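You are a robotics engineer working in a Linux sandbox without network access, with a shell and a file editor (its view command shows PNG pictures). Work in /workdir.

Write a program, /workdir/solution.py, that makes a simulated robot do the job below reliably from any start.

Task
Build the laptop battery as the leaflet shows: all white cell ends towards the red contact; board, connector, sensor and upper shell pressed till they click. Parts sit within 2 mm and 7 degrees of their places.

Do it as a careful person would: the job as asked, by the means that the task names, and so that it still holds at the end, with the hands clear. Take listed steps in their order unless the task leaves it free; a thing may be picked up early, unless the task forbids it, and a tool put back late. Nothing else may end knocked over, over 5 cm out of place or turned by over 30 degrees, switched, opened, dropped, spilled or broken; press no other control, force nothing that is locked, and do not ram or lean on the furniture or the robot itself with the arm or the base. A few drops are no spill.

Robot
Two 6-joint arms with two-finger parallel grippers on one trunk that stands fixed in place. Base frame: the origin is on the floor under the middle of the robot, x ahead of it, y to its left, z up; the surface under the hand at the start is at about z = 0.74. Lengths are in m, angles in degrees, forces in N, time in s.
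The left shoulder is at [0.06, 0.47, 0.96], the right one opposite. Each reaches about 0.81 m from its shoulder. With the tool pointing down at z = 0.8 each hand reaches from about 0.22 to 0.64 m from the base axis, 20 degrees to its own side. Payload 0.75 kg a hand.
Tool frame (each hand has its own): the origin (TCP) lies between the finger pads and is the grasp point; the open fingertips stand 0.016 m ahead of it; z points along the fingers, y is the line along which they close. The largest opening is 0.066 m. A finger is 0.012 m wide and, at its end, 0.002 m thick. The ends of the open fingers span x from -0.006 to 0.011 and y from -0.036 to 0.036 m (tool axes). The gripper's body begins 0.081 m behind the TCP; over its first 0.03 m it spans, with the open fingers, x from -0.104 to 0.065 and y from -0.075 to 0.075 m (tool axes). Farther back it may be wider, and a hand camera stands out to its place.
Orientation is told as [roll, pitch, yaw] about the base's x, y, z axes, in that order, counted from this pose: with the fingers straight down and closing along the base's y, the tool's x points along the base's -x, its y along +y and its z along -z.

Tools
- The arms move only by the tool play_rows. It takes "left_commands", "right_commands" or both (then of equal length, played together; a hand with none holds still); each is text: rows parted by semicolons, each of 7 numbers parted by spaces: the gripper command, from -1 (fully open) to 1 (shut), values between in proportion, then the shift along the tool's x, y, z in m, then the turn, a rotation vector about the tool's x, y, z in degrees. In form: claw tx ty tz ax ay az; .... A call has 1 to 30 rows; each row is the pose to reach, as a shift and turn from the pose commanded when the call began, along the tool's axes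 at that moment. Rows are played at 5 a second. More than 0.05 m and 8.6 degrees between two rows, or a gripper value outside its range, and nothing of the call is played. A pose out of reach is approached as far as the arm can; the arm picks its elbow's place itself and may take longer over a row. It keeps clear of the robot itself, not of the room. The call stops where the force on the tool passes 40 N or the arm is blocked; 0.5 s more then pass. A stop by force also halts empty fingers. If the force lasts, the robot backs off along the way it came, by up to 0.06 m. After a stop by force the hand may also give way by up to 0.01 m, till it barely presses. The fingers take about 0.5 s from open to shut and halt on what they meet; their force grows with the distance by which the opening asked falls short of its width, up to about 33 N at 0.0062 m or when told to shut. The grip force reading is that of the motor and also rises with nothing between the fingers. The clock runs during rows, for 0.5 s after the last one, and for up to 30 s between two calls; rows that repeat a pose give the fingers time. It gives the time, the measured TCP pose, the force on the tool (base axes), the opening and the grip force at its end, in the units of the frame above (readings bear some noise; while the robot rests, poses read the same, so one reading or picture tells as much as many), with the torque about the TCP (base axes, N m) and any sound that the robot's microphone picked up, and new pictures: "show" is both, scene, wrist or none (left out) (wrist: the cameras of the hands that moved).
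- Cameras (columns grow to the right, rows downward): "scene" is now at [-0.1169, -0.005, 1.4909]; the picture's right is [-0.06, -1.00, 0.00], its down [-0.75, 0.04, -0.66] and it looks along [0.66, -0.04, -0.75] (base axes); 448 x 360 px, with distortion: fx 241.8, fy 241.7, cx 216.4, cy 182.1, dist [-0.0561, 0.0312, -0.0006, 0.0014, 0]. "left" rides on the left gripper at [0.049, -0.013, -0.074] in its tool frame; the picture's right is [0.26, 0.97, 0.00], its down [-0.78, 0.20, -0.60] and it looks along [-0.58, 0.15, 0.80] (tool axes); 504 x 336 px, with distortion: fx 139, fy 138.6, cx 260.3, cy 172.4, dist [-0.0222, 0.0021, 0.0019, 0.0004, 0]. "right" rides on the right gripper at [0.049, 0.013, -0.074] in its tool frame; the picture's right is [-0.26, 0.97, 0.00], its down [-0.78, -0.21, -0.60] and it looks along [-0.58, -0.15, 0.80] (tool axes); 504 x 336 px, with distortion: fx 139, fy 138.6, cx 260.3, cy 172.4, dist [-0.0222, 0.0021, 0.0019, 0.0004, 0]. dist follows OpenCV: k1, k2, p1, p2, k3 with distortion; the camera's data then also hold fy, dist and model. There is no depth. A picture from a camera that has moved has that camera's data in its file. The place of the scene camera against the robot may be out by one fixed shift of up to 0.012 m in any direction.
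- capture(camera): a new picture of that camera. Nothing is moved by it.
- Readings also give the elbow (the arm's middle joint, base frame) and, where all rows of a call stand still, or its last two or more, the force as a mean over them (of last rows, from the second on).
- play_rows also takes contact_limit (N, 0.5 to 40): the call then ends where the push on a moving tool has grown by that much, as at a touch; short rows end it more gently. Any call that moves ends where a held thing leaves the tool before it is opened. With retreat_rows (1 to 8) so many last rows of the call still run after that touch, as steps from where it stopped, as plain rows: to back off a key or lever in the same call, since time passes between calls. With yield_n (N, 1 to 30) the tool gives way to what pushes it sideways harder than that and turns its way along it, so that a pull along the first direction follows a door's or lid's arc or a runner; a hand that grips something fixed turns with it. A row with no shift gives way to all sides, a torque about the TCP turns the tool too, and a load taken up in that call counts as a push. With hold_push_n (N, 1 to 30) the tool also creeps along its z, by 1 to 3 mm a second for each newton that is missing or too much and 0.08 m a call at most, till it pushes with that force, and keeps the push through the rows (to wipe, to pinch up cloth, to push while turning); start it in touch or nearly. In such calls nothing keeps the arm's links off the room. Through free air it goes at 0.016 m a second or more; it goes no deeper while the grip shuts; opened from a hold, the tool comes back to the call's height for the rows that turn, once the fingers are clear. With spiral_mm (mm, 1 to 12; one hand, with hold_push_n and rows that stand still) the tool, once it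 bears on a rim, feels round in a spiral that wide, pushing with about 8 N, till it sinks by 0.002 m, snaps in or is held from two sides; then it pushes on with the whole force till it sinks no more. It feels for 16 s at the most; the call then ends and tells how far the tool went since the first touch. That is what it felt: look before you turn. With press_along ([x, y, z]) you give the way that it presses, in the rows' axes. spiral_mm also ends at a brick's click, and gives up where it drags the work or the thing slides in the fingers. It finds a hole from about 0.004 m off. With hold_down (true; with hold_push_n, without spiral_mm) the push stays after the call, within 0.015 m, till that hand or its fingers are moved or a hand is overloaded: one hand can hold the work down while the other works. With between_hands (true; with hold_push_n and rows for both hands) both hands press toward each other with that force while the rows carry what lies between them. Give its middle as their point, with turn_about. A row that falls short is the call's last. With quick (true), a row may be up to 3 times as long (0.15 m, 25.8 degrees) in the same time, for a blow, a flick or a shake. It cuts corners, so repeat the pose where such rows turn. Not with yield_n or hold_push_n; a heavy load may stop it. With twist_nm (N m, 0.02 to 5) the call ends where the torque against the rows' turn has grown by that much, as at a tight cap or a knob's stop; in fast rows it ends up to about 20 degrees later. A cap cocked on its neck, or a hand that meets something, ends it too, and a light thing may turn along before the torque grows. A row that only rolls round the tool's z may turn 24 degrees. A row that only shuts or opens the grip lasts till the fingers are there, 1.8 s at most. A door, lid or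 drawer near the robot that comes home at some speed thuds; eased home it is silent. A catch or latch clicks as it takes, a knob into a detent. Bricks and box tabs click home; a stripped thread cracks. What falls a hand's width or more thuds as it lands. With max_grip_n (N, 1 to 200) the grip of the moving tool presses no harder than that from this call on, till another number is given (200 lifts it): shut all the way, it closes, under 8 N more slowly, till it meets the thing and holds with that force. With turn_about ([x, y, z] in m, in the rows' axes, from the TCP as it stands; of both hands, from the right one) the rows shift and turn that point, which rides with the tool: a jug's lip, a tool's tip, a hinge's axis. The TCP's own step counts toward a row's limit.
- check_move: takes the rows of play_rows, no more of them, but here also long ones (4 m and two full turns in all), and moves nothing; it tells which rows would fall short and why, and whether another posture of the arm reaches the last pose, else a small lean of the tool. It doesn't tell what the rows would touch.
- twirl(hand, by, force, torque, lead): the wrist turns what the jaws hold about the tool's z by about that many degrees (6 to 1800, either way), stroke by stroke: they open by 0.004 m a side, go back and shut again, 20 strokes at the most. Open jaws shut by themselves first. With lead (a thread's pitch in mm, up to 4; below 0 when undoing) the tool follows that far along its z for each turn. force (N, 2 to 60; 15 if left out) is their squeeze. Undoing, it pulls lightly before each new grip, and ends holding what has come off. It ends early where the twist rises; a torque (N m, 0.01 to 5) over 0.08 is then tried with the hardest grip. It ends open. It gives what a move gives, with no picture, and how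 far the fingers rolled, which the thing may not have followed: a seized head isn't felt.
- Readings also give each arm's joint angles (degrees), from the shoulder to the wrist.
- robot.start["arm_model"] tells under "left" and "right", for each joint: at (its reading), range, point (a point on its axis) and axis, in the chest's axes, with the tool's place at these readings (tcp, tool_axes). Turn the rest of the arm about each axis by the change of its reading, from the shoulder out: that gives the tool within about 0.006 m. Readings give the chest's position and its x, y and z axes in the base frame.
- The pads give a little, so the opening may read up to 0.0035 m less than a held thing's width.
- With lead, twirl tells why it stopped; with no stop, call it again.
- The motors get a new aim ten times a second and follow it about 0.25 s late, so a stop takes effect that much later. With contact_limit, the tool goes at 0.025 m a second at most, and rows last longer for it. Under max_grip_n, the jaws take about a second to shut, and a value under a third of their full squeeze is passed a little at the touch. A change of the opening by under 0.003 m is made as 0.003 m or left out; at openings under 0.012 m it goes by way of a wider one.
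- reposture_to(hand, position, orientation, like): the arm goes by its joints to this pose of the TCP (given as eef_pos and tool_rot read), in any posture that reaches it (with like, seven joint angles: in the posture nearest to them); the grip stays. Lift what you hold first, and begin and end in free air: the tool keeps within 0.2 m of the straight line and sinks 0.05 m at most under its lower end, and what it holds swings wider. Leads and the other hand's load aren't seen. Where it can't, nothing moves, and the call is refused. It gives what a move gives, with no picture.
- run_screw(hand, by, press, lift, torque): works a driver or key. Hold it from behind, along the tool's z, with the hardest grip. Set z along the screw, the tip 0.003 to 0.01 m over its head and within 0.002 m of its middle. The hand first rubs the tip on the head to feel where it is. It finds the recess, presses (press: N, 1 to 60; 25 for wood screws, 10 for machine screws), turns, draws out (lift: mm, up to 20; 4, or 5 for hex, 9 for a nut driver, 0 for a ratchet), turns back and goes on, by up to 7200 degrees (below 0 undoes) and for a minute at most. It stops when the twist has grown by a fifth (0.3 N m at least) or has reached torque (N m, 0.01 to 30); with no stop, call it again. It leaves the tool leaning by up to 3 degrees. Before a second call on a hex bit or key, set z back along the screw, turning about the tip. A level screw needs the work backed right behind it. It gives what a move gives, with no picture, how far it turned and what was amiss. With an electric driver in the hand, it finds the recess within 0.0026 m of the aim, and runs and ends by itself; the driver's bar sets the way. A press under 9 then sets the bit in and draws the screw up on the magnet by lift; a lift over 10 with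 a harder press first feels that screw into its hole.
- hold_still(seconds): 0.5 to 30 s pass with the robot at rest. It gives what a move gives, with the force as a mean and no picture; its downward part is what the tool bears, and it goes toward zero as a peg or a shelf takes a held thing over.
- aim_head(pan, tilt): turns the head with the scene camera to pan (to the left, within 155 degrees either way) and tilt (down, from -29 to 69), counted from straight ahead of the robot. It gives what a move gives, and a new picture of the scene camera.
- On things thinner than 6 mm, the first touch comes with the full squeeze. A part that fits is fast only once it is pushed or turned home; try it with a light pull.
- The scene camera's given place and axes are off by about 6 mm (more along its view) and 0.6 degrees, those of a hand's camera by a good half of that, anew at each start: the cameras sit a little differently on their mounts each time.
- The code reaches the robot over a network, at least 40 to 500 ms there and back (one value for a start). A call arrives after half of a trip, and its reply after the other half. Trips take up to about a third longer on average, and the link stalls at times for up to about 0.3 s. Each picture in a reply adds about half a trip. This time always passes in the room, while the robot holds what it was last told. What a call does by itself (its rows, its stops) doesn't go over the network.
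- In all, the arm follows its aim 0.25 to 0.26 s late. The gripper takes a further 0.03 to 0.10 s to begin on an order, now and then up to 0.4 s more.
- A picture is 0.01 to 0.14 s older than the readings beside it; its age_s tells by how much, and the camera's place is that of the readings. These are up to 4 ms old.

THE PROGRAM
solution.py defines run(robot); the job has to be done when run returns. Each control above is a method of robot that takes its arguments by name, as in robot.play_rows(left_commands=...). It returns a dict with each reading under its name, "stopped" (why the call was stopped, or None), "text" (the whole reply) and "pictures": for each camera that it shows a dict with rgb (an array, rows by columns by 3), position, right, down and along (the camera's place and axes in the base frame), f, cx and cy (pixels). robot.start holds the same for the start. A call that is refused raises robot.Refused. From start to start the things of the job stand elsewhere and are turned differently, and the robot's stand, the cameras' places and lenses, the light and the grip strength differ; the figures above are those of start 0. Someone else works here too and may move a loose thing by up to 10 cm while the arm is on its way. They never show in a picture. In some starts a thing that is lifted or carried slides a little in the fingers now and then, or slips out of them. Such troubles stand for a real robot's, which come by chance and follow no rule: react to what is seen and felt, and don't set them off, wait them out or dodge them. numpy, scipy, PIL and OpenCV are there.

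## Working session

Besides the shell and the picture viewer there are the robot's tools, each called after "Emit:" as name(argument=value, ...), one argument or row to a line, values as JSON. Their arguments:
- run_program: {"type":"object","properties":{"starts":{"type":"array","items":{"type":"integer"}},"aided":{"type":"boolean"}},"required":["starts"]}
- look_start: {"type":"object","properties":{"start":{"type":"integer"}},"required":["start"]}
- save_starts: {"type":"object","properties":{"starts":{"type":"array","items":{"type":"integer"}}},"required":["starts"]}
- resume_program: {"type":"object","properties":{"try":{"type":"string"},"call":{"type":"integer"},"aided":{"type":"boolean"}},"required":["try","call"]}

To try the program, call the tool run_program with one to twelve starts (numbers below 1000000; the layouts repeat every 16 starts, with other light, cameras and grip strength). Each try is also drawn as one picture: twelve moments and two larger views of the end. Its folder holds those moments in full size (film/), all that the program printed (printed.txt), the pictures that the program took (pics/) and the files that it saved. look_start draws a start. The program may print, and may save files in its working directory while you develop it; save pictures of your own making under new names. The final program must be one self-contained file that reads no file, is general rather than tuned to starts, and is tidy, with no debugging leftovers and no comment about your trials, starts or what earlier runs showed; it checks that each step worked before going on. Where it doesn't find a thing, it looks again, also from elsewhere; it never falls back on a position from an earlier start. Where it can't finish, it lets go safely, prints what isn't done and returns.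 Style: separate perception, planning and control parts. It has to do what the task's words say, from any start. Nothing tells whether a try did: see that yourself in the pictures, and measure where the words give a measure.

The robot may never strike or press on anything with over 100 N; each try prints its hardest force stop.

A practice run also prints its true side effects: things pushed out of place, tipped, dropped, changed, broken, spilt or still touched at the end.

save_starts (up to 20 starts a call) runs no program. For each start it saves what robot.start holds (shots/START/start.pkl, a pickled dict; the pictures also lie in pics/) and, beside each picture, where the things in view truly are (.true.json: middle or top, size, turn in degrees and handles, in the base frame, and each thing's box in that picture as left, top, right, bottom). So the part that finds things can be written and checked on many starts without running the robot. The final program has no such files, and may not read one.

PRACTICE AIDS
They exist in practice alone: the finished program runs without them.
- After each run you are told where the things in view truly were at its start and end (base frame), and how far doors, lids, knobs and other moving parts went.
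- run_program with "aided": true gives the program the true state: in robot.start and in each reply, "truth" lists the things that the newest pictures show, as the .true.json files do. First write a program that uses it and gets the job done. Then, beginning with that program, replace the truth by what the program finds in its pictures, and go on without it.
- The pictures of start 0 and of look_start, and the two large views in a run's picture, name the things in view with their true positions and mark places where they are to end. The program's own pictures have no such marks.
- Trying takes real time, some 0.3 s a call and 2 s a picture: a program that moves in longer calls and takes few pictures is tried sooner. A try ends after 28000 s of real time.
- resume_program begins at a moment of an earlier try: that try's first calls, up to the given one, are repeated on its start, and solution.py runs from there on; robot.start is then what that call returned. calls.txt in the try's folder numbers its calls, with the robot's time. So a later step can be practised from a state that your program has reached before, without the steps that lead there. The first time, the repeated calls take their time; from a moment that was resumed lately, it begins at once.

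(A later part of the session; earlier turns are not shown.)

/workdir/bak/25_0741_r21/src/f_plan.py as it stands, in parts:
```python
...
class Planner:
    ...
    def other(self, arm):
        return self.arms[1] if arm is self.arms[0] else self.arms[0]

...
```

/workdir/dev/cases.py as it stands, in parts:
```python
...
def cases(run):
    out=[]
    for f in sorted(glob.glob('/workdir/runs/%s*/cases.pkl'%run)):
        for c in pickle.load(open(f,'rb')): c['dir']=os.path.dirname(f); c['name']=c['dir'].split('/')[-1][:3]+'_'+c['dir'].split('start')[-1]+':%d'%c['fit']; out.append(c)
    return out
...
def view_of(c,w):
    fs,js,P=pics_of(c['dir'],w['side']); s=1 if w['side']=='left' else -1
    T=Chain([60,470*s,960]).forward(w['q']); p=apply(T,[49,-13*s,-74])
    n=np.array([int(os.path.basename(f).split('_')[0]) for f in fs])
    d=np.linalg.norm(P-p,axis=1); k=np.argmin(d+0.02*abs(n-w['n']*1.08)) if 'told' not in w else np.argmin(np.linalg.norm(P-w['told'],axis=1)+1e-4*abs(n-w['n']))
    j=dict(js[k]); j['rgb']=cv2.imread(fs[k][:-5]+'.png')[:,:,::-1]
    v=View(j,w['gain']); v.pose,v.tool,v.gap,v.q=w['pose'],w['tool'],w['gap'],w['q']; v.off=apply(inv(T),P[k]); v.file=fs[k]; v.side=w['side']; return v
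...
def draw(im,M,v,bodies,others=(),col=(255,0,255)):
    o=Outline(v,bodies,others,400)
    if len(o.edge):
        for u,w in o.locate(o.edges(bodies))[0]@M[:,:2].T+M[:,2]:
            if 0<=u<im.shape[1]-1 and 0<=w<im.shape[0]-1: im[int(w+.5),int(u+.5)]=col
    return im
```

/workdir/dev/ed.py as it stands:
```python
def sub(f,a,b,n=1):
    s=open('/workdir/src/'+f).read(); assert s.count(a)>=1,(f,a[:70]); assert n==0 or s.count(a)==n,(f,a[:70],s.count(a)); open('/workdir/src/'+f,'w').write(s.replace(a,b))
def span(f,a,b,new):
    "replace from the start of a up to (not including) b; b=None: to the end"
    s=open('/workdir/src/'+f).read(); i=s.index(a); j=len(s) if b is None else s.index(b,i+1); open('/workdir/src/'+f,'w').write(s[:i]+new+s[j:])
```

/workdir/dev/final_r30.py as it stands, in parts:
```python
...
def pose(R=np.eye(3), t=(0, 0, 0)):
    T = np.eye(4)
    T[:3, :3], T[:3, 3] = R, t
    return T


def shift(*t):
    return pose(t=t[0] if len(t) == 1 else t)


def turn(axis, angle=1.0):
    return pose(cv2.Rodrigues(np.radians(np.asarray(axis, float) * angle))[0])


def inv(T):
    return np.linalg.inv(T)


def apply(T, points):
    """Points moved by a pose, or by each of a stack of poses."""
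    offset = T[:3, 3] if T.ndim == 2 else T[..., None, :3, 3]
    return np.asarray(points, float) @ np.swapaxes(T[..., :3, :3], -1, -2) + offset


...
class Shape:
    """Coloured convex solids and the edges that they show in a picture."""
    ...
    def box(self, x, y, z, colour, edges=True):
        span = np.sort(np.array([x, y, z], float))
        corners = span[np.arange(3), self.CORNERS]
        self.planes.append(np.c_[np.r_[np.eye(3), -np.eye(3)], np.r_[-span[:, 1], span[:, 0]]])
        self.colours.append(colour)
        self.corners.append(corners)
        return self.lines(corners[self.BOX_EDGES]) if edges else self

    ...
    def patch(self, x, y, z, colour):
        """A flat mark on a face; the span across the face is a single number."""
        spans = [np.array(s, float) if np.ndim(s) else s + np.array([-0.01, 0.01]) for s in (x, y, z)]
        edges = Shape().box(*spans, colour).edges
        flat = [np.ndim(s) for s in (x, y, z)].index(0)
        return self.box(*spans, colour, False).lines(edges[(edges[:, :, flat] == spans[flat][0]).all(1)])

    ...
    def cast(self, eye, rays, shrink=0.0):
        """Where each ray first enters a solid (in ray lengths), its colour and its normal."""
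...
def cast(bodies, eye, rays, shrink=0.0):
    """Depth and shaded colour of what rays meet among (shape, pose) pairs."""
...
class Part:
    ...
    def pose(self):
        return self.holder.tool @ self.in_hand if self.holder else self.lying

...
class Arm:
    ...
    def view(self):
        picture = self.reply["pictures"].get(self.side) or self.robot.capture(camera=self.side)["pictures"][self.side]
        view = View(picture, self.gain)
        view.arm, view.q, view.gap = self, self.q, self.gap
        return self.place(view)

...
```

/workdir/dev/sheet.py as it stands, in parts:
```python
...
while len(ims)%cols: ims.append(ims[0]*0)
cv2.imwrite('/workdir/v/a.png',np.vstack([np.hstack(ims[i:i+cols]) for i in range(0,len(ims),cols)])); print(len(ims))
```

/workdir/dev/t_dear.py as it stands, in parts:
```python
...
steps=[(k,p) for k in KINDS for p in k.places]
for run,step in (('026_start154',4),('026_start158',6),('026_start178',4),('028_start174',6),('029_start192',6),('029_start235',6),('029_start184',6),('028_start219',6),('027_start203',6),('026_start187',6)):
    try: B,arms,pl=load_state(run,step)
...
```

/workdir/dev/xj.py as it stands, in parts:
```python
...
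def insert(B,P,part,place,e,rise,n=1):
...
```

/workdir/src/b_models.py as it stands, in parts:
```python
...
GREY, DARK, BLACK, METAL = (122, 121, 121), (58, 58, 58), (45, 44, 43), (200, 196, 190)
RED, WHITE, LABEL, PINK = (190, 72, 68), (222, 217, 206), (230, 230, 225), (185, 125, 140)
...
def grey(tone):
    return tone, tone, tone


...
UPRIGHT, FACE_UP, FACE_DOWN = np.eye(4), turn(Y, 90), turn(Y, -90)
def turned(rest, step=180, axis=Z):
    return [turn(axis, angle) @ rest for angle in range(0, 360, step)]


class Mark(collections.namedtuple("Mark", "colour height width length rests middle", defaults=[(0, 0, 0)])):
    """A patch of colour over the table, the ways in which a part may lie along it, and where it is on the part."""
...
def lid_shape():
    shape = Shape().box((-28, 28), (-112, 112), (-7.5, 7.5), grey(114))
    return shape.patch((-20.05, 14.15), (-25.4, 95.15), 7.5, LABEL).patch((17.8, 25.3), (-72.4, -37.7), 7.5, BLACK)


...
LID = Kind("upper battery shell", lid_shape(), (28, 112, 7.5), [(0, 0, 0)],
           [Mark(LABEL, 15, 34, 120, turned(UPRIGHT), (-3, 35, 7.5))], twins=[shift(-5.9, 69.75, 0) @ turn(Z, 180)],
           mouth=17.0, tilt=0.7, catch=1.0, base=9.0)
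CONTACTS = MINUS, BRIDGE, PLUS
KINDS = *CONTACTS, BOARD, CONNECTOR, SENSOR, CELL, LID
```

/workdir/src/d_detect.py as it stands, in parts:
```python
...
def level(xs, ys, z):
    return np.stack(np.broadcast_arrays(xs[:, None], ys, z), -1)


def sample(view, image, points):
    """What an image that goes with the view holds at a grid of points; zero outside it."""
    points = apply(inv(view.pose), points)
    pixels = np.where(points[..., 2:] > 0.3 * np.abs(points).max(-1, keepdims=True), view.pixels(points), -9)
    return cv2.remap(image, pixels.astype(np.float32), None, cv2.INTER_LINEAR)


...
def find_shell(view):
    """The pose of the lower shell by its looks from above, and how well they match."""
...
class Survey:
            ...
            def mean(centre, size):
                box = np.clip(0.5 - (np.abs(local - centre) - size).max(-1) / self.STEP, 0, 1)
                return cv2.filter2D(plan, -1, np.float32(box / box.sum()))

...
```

```bash
cd /workdir; sed -n '1,/def clutter/p' src/d_detect.py; sed -n '/^class Mark/,/^$/p;/^Mark/,/^$/p' src/b_models.py; sed -n '/^def likeness/,/^def pins_seen/p;/^def window_seen/,$p' src/c_fit.py
```

```text
# ======================================================================================
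# Perception: finding things anywhere on the table
# ======================================================================================

def level(xs, ys, z):
    return np.stack(np.broadcast_arrays(xs[:, None], ys, z), -1)


def sample(view, image, points):
    """What an image that goes with the view holds at a grid of points; zero outside it."""
    points = apply(inv(view.pose), points)
    pixels = np.where(points[..., 2:] > 0.3 * np.abs(points).max(-1, keepdims=True), view.pixels(points), -9)
    return cv2.remap(image, pixels.astype(np.float32), None, cv2.INTER_LINEAR)


def tones(rgb):
    """Two colour ratios and, with less weight, the brightness."""
    logs = np.log(np.asarray(rgb, np.float32) + 12)
    return np.stack([logs[..., 0] - logs[..., 1], logs[..., 2] - logs[..., 1], 0.8 * logs.mean(-1)], -1)


def nearness(seen, colour):
    """From 0 to 1: how near tones are to a colour, told against the colour of the table."""
    own = tones(colour)
    width = 0.4 * np.linalg.norm(own - tones(TABLE_TONE))
    return np.exp(-((seen - own) ** 2).sum(-1) / (2 * width ** 2)).astype(np.float32)


def without_rests(view):
    """A picture with the pink rests, and so the shadows on them, painted over in the table's tone."""
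    redness = tones(cv2.GaussianBlur(view.rgb, (0, 0), 0.6))[..., :1] / tones(PINK)[0]
    painted = copy.copy(view)
    painted.rgb = view.rgb + np.float32(np.clip(1.8 * redness - 0.45, 0, 1) * (TABLE_TONE - view.rgb))
    return painted


def table_gain(view, shell):
    """The factors that give the table round the shell its usual colour."""
    colours = sample(view, view.rgb, apply(shell, level(np.arange(-170, 170, 5.0), np.arange(-420, 280, 5.0), 0.0)))
    colours = colours[colours.mean(-1) > 70]
    return TABLE_TONE / np.median(colours, 0) if len(colours) > 300 else np.ones(3)


def likeness(view, body, others=(), slack=0.0):
    """How much a body, shifted by up to `slack` mm, brings the expected tones nearer to the
    picture: as a sum over pixels and as a share. None where too little of it shows."""
    shape, T = body
    corners = apply(inv(view.pose) @ T, np.concatenate(shape.corners))
    pixels = view.pixels(corners).clip(0, (view.width, view.height))
    if corners[:, 2].mean() < 30 or view.inside(pixels).mean() < 0.5 and np.ptp(pixels, axis=0).min() < 60:
        return None
    step = np.ptp(pixels, axis=0).max() // 90 + 1
    pad = int(round(slack * view.lens[0, 0] / corners[:, 2].mean() / step))
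    low = np.floor(pixels.min(0) - 4 * step)
    size = np.ceil((pixels.max(0) - low) / step + 4).astype(int)
    grid = low + step * (np.stack(np.meshgrid(*map(np.arange, 2 * size)), -1) / 2 - 0.25)
    rays, eye, fine = view.rays(grid), view.pose[:3, 3], grid.shape[:2]
    (depth, colour), (behind, backdrop) = cast([body], eye, rays), cast(others, eye, rays)
    shown = (depth < behind) & view.inside(grid, 0).ravel()
    if shown.sum() < max(24, 0.3 * np.isfinite(depth).sum()):
        return None
    window = cv2.warpAffine(cv2.GaussianBlur(view.rgb, (0, 0), 0.4 * step) if step > 1 else view.rgb,
                            np.c_[step * np.eye(2), low - step * pad], tuple(size + 2 * pad),
                            flags=cv2.WARP_INVERSE_MAP | cv2.INTER_LINEAR, borderMode=cv2.BORDER_REPLICATE)

    def coarse(values):
        values = cv2.GaussianBlur(np.float32(values).reshape(*fine, -1), (0, 0), 1.5)
        return cv2.resize(values, tuple(size), interpolation=cv2.INTER_AREA)

    near = cv2.dilate(coarse(shown), np.ones((7, 7))) > 0.2
    bare = near & (coarse(np.isfinite(depth) | np.isfinite(behind)) < 0.05)
    if bare.any():
        backdrop[np.isinf(behind)] = np.median(window[pad:pad + size[1], pad:pad + size[0]][bare], 0)
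    with_it, without = (tones(coarse(c))[near] for c in (np.where(shown[:, None], colour, backdrop), backdrop))
    seen = np.lib.stride_tricks.sliding_window_view(tones(window), near.shape + (3,))[:, :, 0]
    seen = seen[:, :, near].reshape(-1, *with_it.shape)
    misfit, plain = (((seen - expected) ** 2).sum((1, 2)) for expected in (with_it, without))
    best = (plain - misfit).argmax()
    return (plain[best] - misfit[best]) * step ** 2, 1 - misfit[best] / plain[best]


def pins_seen(view, T, others):
    """How much a picture speaks for a connector's pins being on the side that its pose says:
    their stripes are looked for on both sides."""
    eye, along, total = view.pose[:3, 3], np.arange(-14, 14.1, 0.5), 0.0
    for side in 1, -1:
        points = apply(T, level(np.array([-1.0, 0, 1]), along, side * CONNECTOR.half[2]))
        facing = side * T[:3, 2] @ unit(eye - points[1].mean(0))
        pixels = view.project(points[1])
        shown = view.inside(pixels) & (cast(others, eye, points[1] - eye)[0] > 1)
        period = PIN_PITCH * np.linalg.norm(np.diff(pixels, axis=0), axis=1).mean() / 0.5
        if facing > 0.4 and shown.sum() > 24 and period > 3.8:
            colours = np.log(sample(view, view.rgb, points).mean(0)[shown] + 12)
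            warmth = colours[:, 0] - colours[:, 2]
            warmth -= np.polyval(np.polyfit(along[shown], warmth, 2), along[shown])
            swing_seen = 2 * abs(warmth @ np.exp(2j * np.pi * along[shown] / PIN_PITCH)) / shown.sum()
            share = swing_seen / (0.3 * np.exp(-16 / period ** 2))
            note("  pins side %d facing %.2f shown %d period %.1f swing %.3f share %.2f" % (side, facing, shown.sum(), period, swing_seen, share))  #dev
            total += side * np.clip(3 * share - 1, -1, 1) * facing * shown.mean() * period
    return total


def window_seen(view, T, others):
    """How much a picture speaks for the upper shell's dark window being where its pose says."""
    eye, points = view.pose[:3, 3], apply(T, level(np.array([20.5, 22.5]), np.arange(-67, -42, 2.0), LID.half[2]))
    tone = sample(view, view.rgb, points).mean(-1).ravel()
    shown = (tone > 0) & (cast(others, eye, points.reshape(-1, 3) - eye, -2.0)[0] > 1)
    if shown.any(): note("  window %.0f shown %.2f" % (np.median(tone[shown]), shown.mean()))  #dev
    return 120 * np.clip((75 - tone[shown]) / 20, -1, 1).sum() / len(tone)


def find_shell(view):
    """The pose of the lower shell by its looks from above, and how well they match."""
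    step, eye = 3.0, view.pose[:3, 3]
    xs, ys = np.arange(180, 820, step), np.arange(-620, 620, step)
    plan = sample(view, view.rgb, level(xs, ys, TABLE_Z + 5))
    patch = level(np.arange(-49, 50, 1.0), np.arange(-139, 140, 1.0), TABLE_Z + 5)
    best = -1.0, None
    for yaw in (0, -6, 6, 180):
        rays = (patch + 450 * X - eye).reshape(-1, 3)
        T = shift(450, 0, TABLE_Z) @ turn(Z, yaw)
        looks = cast([(SHELL, T), (NEST, T)], eye, rays)[1].reshape(patch.shape).astype(np.float32)
        looks = cv2.GaussianBlur(looks, (0, 0), 3)
        looks = cv2.resize(looks, None, fx=1 / step, fy=1 / step, interpolation=cv2.INTER_AREA)
        _, score, _, (column, row) = cv2.minMaxLoc(cv2.matchTemplate(plan, looks, cv2.TM_CCOEFF_NORMED))
        if score > best[0]:
            best = score, shift(xs[row] + 48, ys[column] + 138, TABLE_Z) @ turn(Z, yaw)
    return best


class Survey:
    """Pictures of the table from many places, taken together. Known bodies are left out of
    account; those of the backdrop may have something lying on them."""

    STEP = 2.5
    XS, YS = np.arange(200, 800, STEP), np.arange(-600, 600, STEP)

    def __init__(self, views, known, backdrop=()):
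        self.views, self.known, self.backdrop = views, known, list(backdrop)
        self.open = [self.open_pixels(view, view.hand + known) for view in views]
        self.tones = [tones(view.rgb) for view in views]
        self.on_rest = cv2.blur(np.float32(self.plan(PINK, level(self.XS, self.YS, TABLE_Z + 6)) > 0.25), (17, 17))

    @staticmethod
    def open_pixels(view, bodies):
        """1 where a picture shows none of the bodies."""
        grid = np.stack(np.meshgrid(np.arange(1, view.width, 3), np.arange(1, view.height, 3)), -1)
        free = np.isinf(cast(bodies, view.pose[:3, 3], view.rays(grid))[0]).reshape(grid.shape[:2])
        return cv2.resize(cv2.erode(np.float32(free), np.ones((3, 3))), (view.width, view.height))

    def sharpness(self, view, points):
        """Pixels for each square mm of table at these points."""
        rays = points - view.pose[:3, 3]
        return view.lens[0, 0] ** 2 * np.abs(rays[..., 2]) / np.linalg.norm(rays, axis=-1) ** 3

    def plan(self, colour, points):
        """How much the pictures together show a colour at a grid of points."""
        total, weight = 0.0, 0.01
        for view, seen, free in zip(self.views, self.tones, self.open):
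            trust = np.minimum(self.sharpness(view, points), 0.15) * sample(view, free, points)
            total, weight = total + trust * sample(view, nearness(seen, colour), points), weight + trust
        return np.float32(total / weight)

    def marks(self, mark, count, liking):
        """The likeliest places of a mark, as poses, and how much each is on a rest."""
        points, half = level(self.XS, self.YS, TABLE_Z + mark.height), np.array([mark.width, mark.length]) / 2
        plan, yaws, scores = self.plan(mark.colour, points), np.arange(0, 180, 6), []
        span = np.arange(-int(half[1] / self.STEP) - 8, int(half[1] / self.STEP) + 9) * self.STEP
        for yaw in yaws:
            local = apply(turn(Z, -yaw), level(span, span, 0.0))[..., :2]

            def mean(centre, size):
                box = np.clip(0.5 - (np.abs(local - centre) - size).max(-1) / self.STEP, 0, 1)
                return cv2.filter2D(plan, -1, np.float32(box / box.sum()))

            flanks = [mean(side * (half + 7) * axis, np.where(axis, 3, half)) for axis in np.eye(2) for side in (-1, 1)]
            scores.append(mean(0, half) - 0.5 * np.max(flanks, 0) - 0.6 * np.mean(flanks, 0))
        best, yaw = np.max(scores, 0), yaws[np.argmax(scores, 0)]
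        best *= np.exp(3 * liking(points, self.on_rest))
        for _ in range(count):
            cell = np.unravel_index(best.argmax(), best.shape)
            spot = shift(points[cell]) @ turn(Z, yaw[cell])
            yield spot, float(self.on_rest[cell])
            best[(np.abs(apply(inv(spot), points)[..., :2]) < half * (1, 1.5) + (6, 0)).all(-1)] = -1

    def judge(self, kind, mark, spot, grounds):
        """How well the pictures' tones and edges bear out a part at a spot, and its pose."""
        point = spot[None, None, :3, 3]
        worth = [float((self.sharpness(view, point) * sample(view, free, point))[0, 0])
                 for view, free in zip(self.views, self.open)]
        views = [self.views[k] for k in np.argsort(worth)[::-1][:3] if worth[k] > 0]
        best = -1.0, spot
        for rest, ground in itertools.product(mark.rests, grounds):
            T = spot @ rest @ shift(np.negative(mark.middle))
            T[2, 3] = TABLE_Z + ground + kind.height(T)
            shares = [likeness(view, (kind.shape, T), view.hand + self.known + self.backdrop, 6) for view in views]
            shares = [share[1] for share in shares if share]
            if shares and np.median(shares) > best[0]:
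                best = np.median(shares), T
        share, T = best
        return share + 2 * (self.edges_seen(kind, T, views) - 0.15 if share > -0.5 else 0), T

    def edges_seen(self, kind, T, views):
        """How well a part's edges agree with the pictures, each of which may be a little out."""
        def place(x):
            return [(kind.shape, about(shift(T[:3, 3]), x) @ T)]

        fits = [Fit([(view, place, view.hand + self.known + self.backdrop)], (4, 4, 1.5, 0.3, 0.3, 5), reach=500.0)
                for view in views]
        fits = [fit.search((1.6, 0.8), 300).rate(fit.outlines()) for fit in fits]
        return np.median([fit.agreement for fit in fits if fit.length] or [0.15])

    def find(self, kind, mark, count, liking):
        """Scores and poses of things that may be parts of a kind; liking(points, on_rest) adds to the score."""
        for spot, on_rest in self.marks(mark, count, liking):
            in_shell = any(shape.clearance(apply(inv(T), np.r_[spot[:2, 3], TABLE_Z])) < 0.1
                           for shape, T in self.backdrop)
            grounds = (FLOOR, RIM) if in_shell else (REST_HEIGHT * min(1, 2.5 * on_rest),)
            score, T = self.judge(kind, mark, spot, grounds)
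            yield score + liking(spot[:3, 3], on_rest), T

    def clutter(self, parts):
class Mark(collections.namedtuple("Mark", "colour height width length rests middle", defaults=[(0, 0, 0)])):
    """A patch of colour over the table, the ways in which a part may lie along it, and where it is on the part."""
```

```bash
cd /workdir; cat dev/t_175.py; cat dev/cases.py; sed -n '/best, fee = min(plans/,/for last in self.cheapest(ends\[giver\])/p' src/f_plan.py; sed -n 1,30p src/b_models.py; sed -n '/def patch/,/^$/p' src/a_geom.py; cat dev/build; grep -n "meeting" src/*.py; ls dev
```

```text
from resurvey import *
from resurvey import _pic
from cases import cases, view_of
import lib
lib.note=lambda *a:print(*a)
def views_of(d,S,names):
    out=[]
    for n in names:
        side=n.split('_')[1]; f='%s/pics/%s.json'%(d,n)
        if side=='scene':
            v=View(_pic(f)); v.rgb*=table_gain(v,S['shell']); out.append(v); continue
        sign=1 if side=='left' else -1; A=S['arms'][side=='right']
        chain=Chain([60,470*sign,960]); cal=Calibration(chain); cal.x,cal.P,cal.q=A['cal']
        m=pickle.load(open('/workdir/dev/mount0.pkl','rb'))[side]
        v=View(_pic(f),A['gain']); v.q=chain.inverse(v.told@inv(m)); v.gap=66; v.side=side
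        cal.move_to(v.q); v.tool=cal.tool(v.q); v.pose=v.tool@A['mount']; out.append(v)
    return out
d='/workdir/runs/028_start175'; S=pickle.load(open(d+'/st/4.pkl','rb'))
B,arms,P=load_state('028_start175',4)
board=B.of_kind(BOARD)[0]
c=[c for c in cases('028_start175') if c['fit']==114][0]
board.lying=c['start']; board.shaky=True; board.twins=board.twins[:1]; board.evidence=board.evidence[:1]
print(B.locate(board,[view_of(c,w) for w in c['views']],np.array([6,6,4,5,5,7.])),board.lying, c['true']['at'])
B.lose(board)
for names in ('295_right 296_right 297_right 299_scene','300_left 301_left 302_left 303_left 305_right 306_right 307_right 308_right 309_right 310_right 312_right 314_scene'):
    B.take_stock(views_of(d,S,names.split()),[BOARD],False); print([p.lying for p in B.of_kind(BOARD)])
    for p in B.of_kind(BOARD): B.parts.remove(p)
for run in '028_start181','028_start210','028_start176','026_start163','023_start132':
    S,views,sc,truth=resurvey('/workdir/runs/'+run); B=Bench(); B.shell=S['shell']; print(run)
    B.take_stock(views+[sc],CONTACTS,True)
    print([(p.kind.name[:5],round(min(np.linalg.norm((t-p.lying)[:2,3]) for k,t in truth if k is p.kind))) for p in B.parts])
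from lib import *
def cases(run):
    out=[]
    for f in sorted(glob.glob('/workdir/runs/%s*/cases.pkl'%run)):
        for c in pickle.load(open(f,'rb')): c['dir']=os.path.dirname(f); c['name']=c['dir'].split('/')[-1][:3]+'_'+c['dir'].split('start')[-1]+':%d'%c['fit']; out.append(c)
    return out
@functools.lru_cache(None)
def pics_of(d,side):
    fs=sorted(glob.glob('%s/pics/*_%s.json'%(d,side)),key=lambda f:int(os.path.basename(f).split('_')[0])); js=[json.load(open(f)) for f in fs]
    return fs,js,np.array([j['position'] for j in js])*1000
def view_of(c,w):
    fs,js,P=pics_of(c['dir'],w['side']); s=1 if w['side']=='left' else -1
    T=Chain([60,470*s,960]).forward(w['q']); p=apply(T,[49,-13*s,-74])
    n=np.array([int(os.path.basename(f).split('_')[0]) for f in fs])
    d=np.linalg.norm(P-p,axis=1); k=np.argmin(d+0.02*abs(n-w['n']*1.08)) if 'told' not in w else np.argmin(np.linalg.norm(P-w['told'],axis=1)+1e-4*abs(n-w['n']))
    j=dict(js[k]); j['rgb']=cv2.imread(fs[k][:-5]+'.png')[:,:,::-1]
    v=View(j,w['gain']); v.pose,v.tool,v.gap,v.q=w['pose'],w['tool'],w['gap'],w['q']; v.off=apply(inv(T),P[k]); v.file=fs[k]; v.side=w['side']; return v
def crop(v,T,kind,size=420,hmax=65,gamma=.6,flip=-1):
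    px=v.project(apply(T,np.concatenate(kind.shape.corners)))
    lo,hi=px.min(0).clip(0),px.max(0).clip(max=(503,335)); m=(lo+hi)/2; h=min(max(hi-lo)/2+6,hmax)
    z=size/2/h*flip; M=np.array([[z,0,size/2-z*m[0]],[0,z,size/2-z*m[1]]])
    im=cv2.warpAffine(v.rgb.clip(0,255).astype(np.uint8)[:,:,::-1],M,(size,size),flags=cv2.INTER_CUBIC)
    return ((im/255.)**gamma*255).astype(np.uint8),M
def draw(im,M,v,bodies,others=(),col=(255,0,255)):
    o=Outline(v,bodies,others,400)
    if len(o.edge):
        for u,w in o.locate(o.edges(bodies))[0]@M[:,:2].T+M[:,2]:
            if 0<=u<im.shape[1]-1 and 0<=w<im.shape[0]-1: im[int(w+.5),int(u+.5)]=col
    return im
        best, fee = min(plans, key=lambda plan: plan[0]), self.REGRASP + 0.5 * part.regrasps
        starts.sort(key=lambda start: start[0])
        for cost, *start in starts:
            best = self.by_hand_over(part, ends, best, fee, cost + fee + 5 * (part.kind is LID), *start)
        for cost, grasp, *_ in starts[:4]:
            best = self.by_stopover(part, ends, best, fee, cost + fee + grasps.cost_like(grasp.tool), grasp)
        return best

    def by_hand_over(self, part, ends, best, fee, start, grasp, spin, passing):
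        """The best plan so far, or a better one in which the other hand takes over from that grasp."""
        grasps, giver, taker = GRASPS[part.kind], grasp.arm, grasp.arm.other
        if start + min(ends[taker].min(), fee + ends[giver].min()) >= best[0]:
            return best
        onward, tools = passing()
        options = [(start + (onward + ends[taker])[k], k, None) for k in self.cheapest(onward + ends[taker])[:3]]
        for last in self.cheapest(ends[giver]) if part.kind not in (CELL, LID) else ():
# ======================================================================================
# What the things look like. Every part has its origin in its middle and, when it is in
# place, the axes of the base frame. Tones are told against a table of TABLE_TONE.
# ======================================================================================

TABLE_TONE = np.array([130.0, 130.0, 130.0])
GREY, DARK, BLACK, METAL = (122, 121, 121), (58, 58, 58), (45, 44, 43), (200, 196, 190)
RED, WHITE, LABEL, PINK = (190, 72, 68), (222, 217, 206), (230, 230, 225), (185, 125, 140)
YELLOW, BLUE, ORANGE, GREEN = (205, 177, 55), (75, 115, 192), (225, 132, 65), (68, 156, 91)


def finger_shape(side):
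    """One finger of a shut gripper in the tool frame; its inner face is toed in."""
    def inner(x, z):
        return x, side * (0.1 + 0.102 * (16 - z)), z

    def outer(x, z):
        return x, side * (1.5 + 0.44 * (16 - max(z, -38))), z

    face = [(7.8, 16), (-2.1, 16), (-24.6, -45), (18.1, -38)]
    loop = [(19 + 6.8 * np.cos(a), -51.5 + 6.8 * np.sin(a)) for a in np.radians([-90, -60, -30, 0, 25, 50])]
    shape = Shape().box((-19, 17.3), (side * 6.8, side * 24.5), (-85, -57), BLACK, False)
    for corners in (face + [(-25.6, -57), (18.1, -57)], loop + [face[3], (0, -57)]):
        shape.hull([f(*corner) for corner in corners for f in (inner, outer)], BLACK)
    return shape.lines([(inner(*face[0]), inner(*face[1])), (inner(*face[1]), inner(*face[2])),
                        (inner(*face[0]), inner(*face[3])), (outer(*face[0]), outer(*face[3])),
                        (inner(*face[0]), outer(*face[0])), (inner(1, -0.8), inner(-17.6, -53.7)),
                        (inner(1, -0.8), inner(9, -42))])


    def patch(self, x, y, z, colour):
        """A flat mark on a face; the span across the face is a single number."""
        spans = [np.array(s, float) if np.ndim(s) else s + np.array([-0.01, 0.01]) for s in (x, y, z)]
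        edges = Shape().box(*spans, colour).edges
        flat = [np.ndim(s) for s in (x, y, z)].index(0)
        return self.box(*spans, colour, False).lines(edges[(edges[:, :, flat] == spans[flat][0]).all(1)])

#!/bin/bash
cd /workdir; cat src/a_*.py src/[b-z]_*.py dev/trace.py "$@" > solution.py; python3 -m py_compile solution.py
src/f_plan.py:289:            if cost < best[0] and all(self.meeting(*pair) is not None for pair in zip(series, series[1:])):
src/f_plan.py:307:            if start + cost + 1 < best[0] and (len(series) == 1 or self.meeting(*series) is not None):
src/f_plan.py:323:    def meeting(self, giving, taking):
src/h_handle.py:225:        self.watch(part, self.rig.travel(giver, self.planner.meeting(giving, taking) @ giving.tool, show=True))
arm1.pkl
arm1.py
arm2.pkl
arm2.py
arm3.py
at.py
ba0.pkl
ba0.py
base.py
bloom1.py
board1.py
build
cases.py
cell1.py
cell2.py
cell3.py
cellfit.py
connfit.py
connstat.py
det1.py
e1.py
e2.py
e3.py
e4.py
e5.py
e6.py
e7.py
e8.py
ed.py
elbowstat.py
ex.py
final
final_r30.py
fing0.py
fing1.pkl
fing1.py
fits.py
fl.py
full.py
header.txt
heelstat.py
ident.py
ident2.py
kin0.py
levelstat.py
lib.py
look.py
minus1.py
mont.py
mount0.pkl
nest1.py
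parts1.py
plan1.py
plancmp.py
pres1.py
pres2.py
pres3.py
pres4.py
pressstat.py
py
reach1.py
recal.py
resurvey.py
revs.py
roll1.py
save
seenstat.py
sens1.py
sheet.py
shell1.pkl
shell2.pkl
shell3.py
shell4.pkl
shell4.py
shellfit.py
shellfit2.py
sl.py
slip1.py
steps.py
stiff.py
stops.py
stops2.py
sv0.pkl
sv1.pkl
t.py
t118.py
t2.py
t_175.py
t_86.py
t_body.py
t_c.py
t_calls.py
t_carve.py
t_cc.py
t_cl.py
t_cl2.py
t_cnt.py
t_dear.py
t_depth.py
t_kit.py
t_kit2.py
t_l2.py
t_lid.py
t_lid2.py
t_marg.py
t_plan5.py
t_plan6.py
t_pull.py
t_pull2.py
t_rel.py
t_side.py
t_sv.py
t_things.py
tilt1.py
tilt2.py
trace.py
trunk.py
trunk2.py
whole.py
x_conn.py
xj.py
z1.py
```

```bash
cd /workdir; python3 - <<'E'
import sys; sys.path.insert(0,'dev')
from ed import *
sub('b_models.py','''    shape = Shape().box((-28, 28), (-112, 112), (-7.5, 7.5), grey(114))
''','''    shape = Shape().box((-28, 28), (-112, 112), (-7.5, 7.5), grey(114)).patch((-26, 26), (-110, 110), -7.5, HOLLOW)
''')
sub('b_models.py','''GREY, DARK, BLACK, METAL = (122, 121, 121), (58, 58, 58), (45, 44, 43), (200, 196, 190)
''','''GREY, HOLLOW, DARK, BLACK, METAL = (122, 121, 121), (80, 80, 80), (58, 58, 58), (45, 44, 43), (200, 196, 190)
''')
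sub('b_models.py','''           [Mark(LABEL, 15, 34, 120, turned(UPRIGHT), (-3, 35, 7.5))], twins=[shift(-5.9, 69.75, 0) @ turn(Z, 180)],
           mouth=17.0,''','''           [Mark(LABEL, 15, 34, 120, turned(UPRIGHT), (-3, 35, 7.5)), Mark(HOLLOW, 10, 54, 222, [turn(Y, 180)])],
           twins=[shift(-5.9, 69.75, 0) @ turn(Z, 180)], mouth=17.0,''')
span('d_detect.py','def window_seen(','def find_shell(','''def lightness_seen(view, T, xs, ys, limit, others):
    """From -1 to 1: how much a patch on top of the upper shell is seen to be lighter than a limit."""
    eye, points = view.pose[:3, 3], apply(T, level(xs, ys, LID.half[2]))
    tone = sample(view, view.rgb, points).mean(-1).ravel()
    shown = (tone > 0) & (cast(others, eye, points.reshape(-1, 3) - eye, -2.0)[0] > 1)
    return np.clip((tone[shown] - limit) / 20, -1, 1).sum() / len(tone) * (apply(inv(T), eye)[2] > 0)


def window_seen(view, T, others):
    return -lightness_seen(view, T, np.array([20.5, 22.5]), np.arange(-67, -42, 2.0), 75, others)


def label_seen(view, T, others):
    return lightness_seen(view, T, np.arange(-15, 10, 3.0), np.arange(-20, 91, 5.0), 140, others)


def wrong_way_up(view, T, others):
    """Whether the upper shell's label is missing from the face that should have it, or shows on the other."""
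    if T[2, 2] > 0:
        return label_seen(view, T, others) < -0.15
    return max(label_seen(view, T @ turn(axis, 180), others) for axis in (X, Y)) > 0.15


''')
E
dev/build; cat > dev/t_label.py <<'E'
from cases import *
out=[]
for c in cases('02[3-9]'):
    if KINDS[c['kind']] is not LID or not c['true'] or c['tag']!='lying': continue
    err=np.linalg.norm(c['T'][:3,3]-c['true']['at'])
    if err>7: continue
    v=view_of(c,c['views'][-1]); T=c['T']
    eye,points=v.pose[:3,3],apply(T,level(np.arange(-15,10,3.),np.arange(-20,91,5.),7.5))
    tone=sample(v,v.rgb,points).mean(-1).ravel(); shown=(tone>0)&(cast(v.hand,eye,points.reshape(-1,3)-eye,-2.)[0]>1)
    out.append((label_seen(v,T,v.hand),shown.mean(),np.percentile(tone[shown],(10,50)) if shown.any() else (0,0),c['name'],c['true']['tilt'],wrong_way_up(v,T,v.hand),wrong_way_up(v,T@turn(Y,180),v.hand)))
out.sort(key=lambda o:o[0]); print(len(out))
for o in out[:14]: print('%.2f shown %.2f'%o[:2],*o[2:])
up=[o for o in out if o[4]<30]; print('upright',len(up),'false alarms',sum(o[5] for o in up),'mirror caught',sum(o[6] for o in up))
print(np.percentile([o[0]/o[1] for o in up if o[1]>.2],(0,1,5,25,50)), np.percentile([o[2][1] for o in up if o[1]>.2],(0,1,5,25,50)))
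for o in up[:12]: print('%.2f shown %.2f'%o[:2],*o[2:])
E
time dev/py dev/t_label.py
```

```text
493
-1.00 shown 1.00 [ 46.77 112.47] 029_192:328 180 True False
-1.00 shown 1.00 [ 70.93 113.35] 029_192:327 180 True False
-1.00 shown 1.00 [ 45.86 112.85] 029_192:332 180 True False
-0.98 shown 1.00 [ 97.   112.61] 029_192:357 173 True False
-0.98 shown 1.00 [ 97.74 113.39] 029_192:361 173 True False
-0.96 shown 1.00 [ 97.95 113.24] 029_192:364 173 True False
-0.95 shown 1.00 [ 71.11 118.79] 029_192:336 180 True False
-0.94 shown 1.00 [104.95 119.31] 029_192:335 180 True False
-0.73 shown 0.73 [110.39 116.43] 029_192:350 173 True False
-0.37 shown 1.00 [87.03 90.01] 028_202:294 0 True False
-0.29 shown 0.95 [108.76 113.13] 029_211:325 0 True True
-0.25 shown 0.87 [116.62 127.16] 023_119:238 0 True True
-0.25 shown 1.00 [91.33 93.69] 026_158:303 0 True True
-0.22 shown 1.00 [101.14 106.52] 029_186:356 0 True True
upright 484 false alarms 5 mirror caught 447
[-0.37 -0.15  0.42  0.76  0.9 ] [ 90.01 127.38 159.33 183.37 204.35]
-0.37 shown 1.00 [87.03 90.01] 028_202:294 0 True False
-0.29 shown 0.95 [108.76 113.13] 029_211:325 0 True True
-0.25 shown 0.87 [116.62 127.16] 023_119:238 0 True True
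-0.25 shown 1.00 [91.33 93.69] 026_158:303 0 True True
-0.22 shown 1.00 [101.14 106.52] 029_186:356 0 True True
-0.08 shown 1.00 [106.59 127.62] 027_172:269 0 False True
0.00 shown 0.00 (0, 0) 029_189:96 0 False False
0.00 shown 0.00 (0, 0) 029_189:97 0 False False
0.00 shown 0.00 (0, 0) 029_192:183 0 False False
0.00 shown 0.00 (0, 0) 029_192:184 0 False False
0.00 shown 0.00 (0, 0) 029_192:325 0 False False
0.00 shown 0.00 (0, 0) 029_192:326 0 False False
real	0m9.590s
user	0m6.564s
sys	0m0.418s
```

```bash
cd /workdir; cat > dev/t_w.py <<'E'
from cases import *
ims=[]
for run,ids in (('028_start202',[294]),('029_start211',[325]),('023_start119',[238]),('026_start158',[303]),('029_start186',[356]),('027_start172',[269])):
  for c in cases(run):
    if c['fit'] in ids:
        v=view_of(c,c['views'][-1]); k=KINDS[c['kind']]; z=-.9
        M=np.array([[z,0,454],[0,z,302]])
        im=cv2.warpAffine(v.rgb.clip(0,255).astype(np.uint8)[:,:,::-1],M,(454,302),flags=cv2.INTER_CUBIC)
        draw(im,M,v,[(k.shape,c['T'])],v.hand); cv2.putText(im,c['name']+' %s'%c['seen'],(3,13),0,.45,(0,255,255),1); ims.append(im)
for n in '853_left 858_left 862_right 865_right 867_scene 871_left 873_left 874_left 903_right'.split():
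    im=cv2.imread('/workdir/runs/030_start258/pics/%s.png'%n); im=im if 'scene' in n else im[::-1,::-1]; im=cv2.resize(im,(454,302)); cv2.putText(im,n,(3,13),0,.45,(0,255,255),1); ims.append(im)
cv2.imwrite('/workdir/v/a.png',np.vstack([np.hstack(ims[i:i+3]) for i in range(0,len(ims),3)]))
E
dev/py dev/t_w.py
```

```text
(no output)
```

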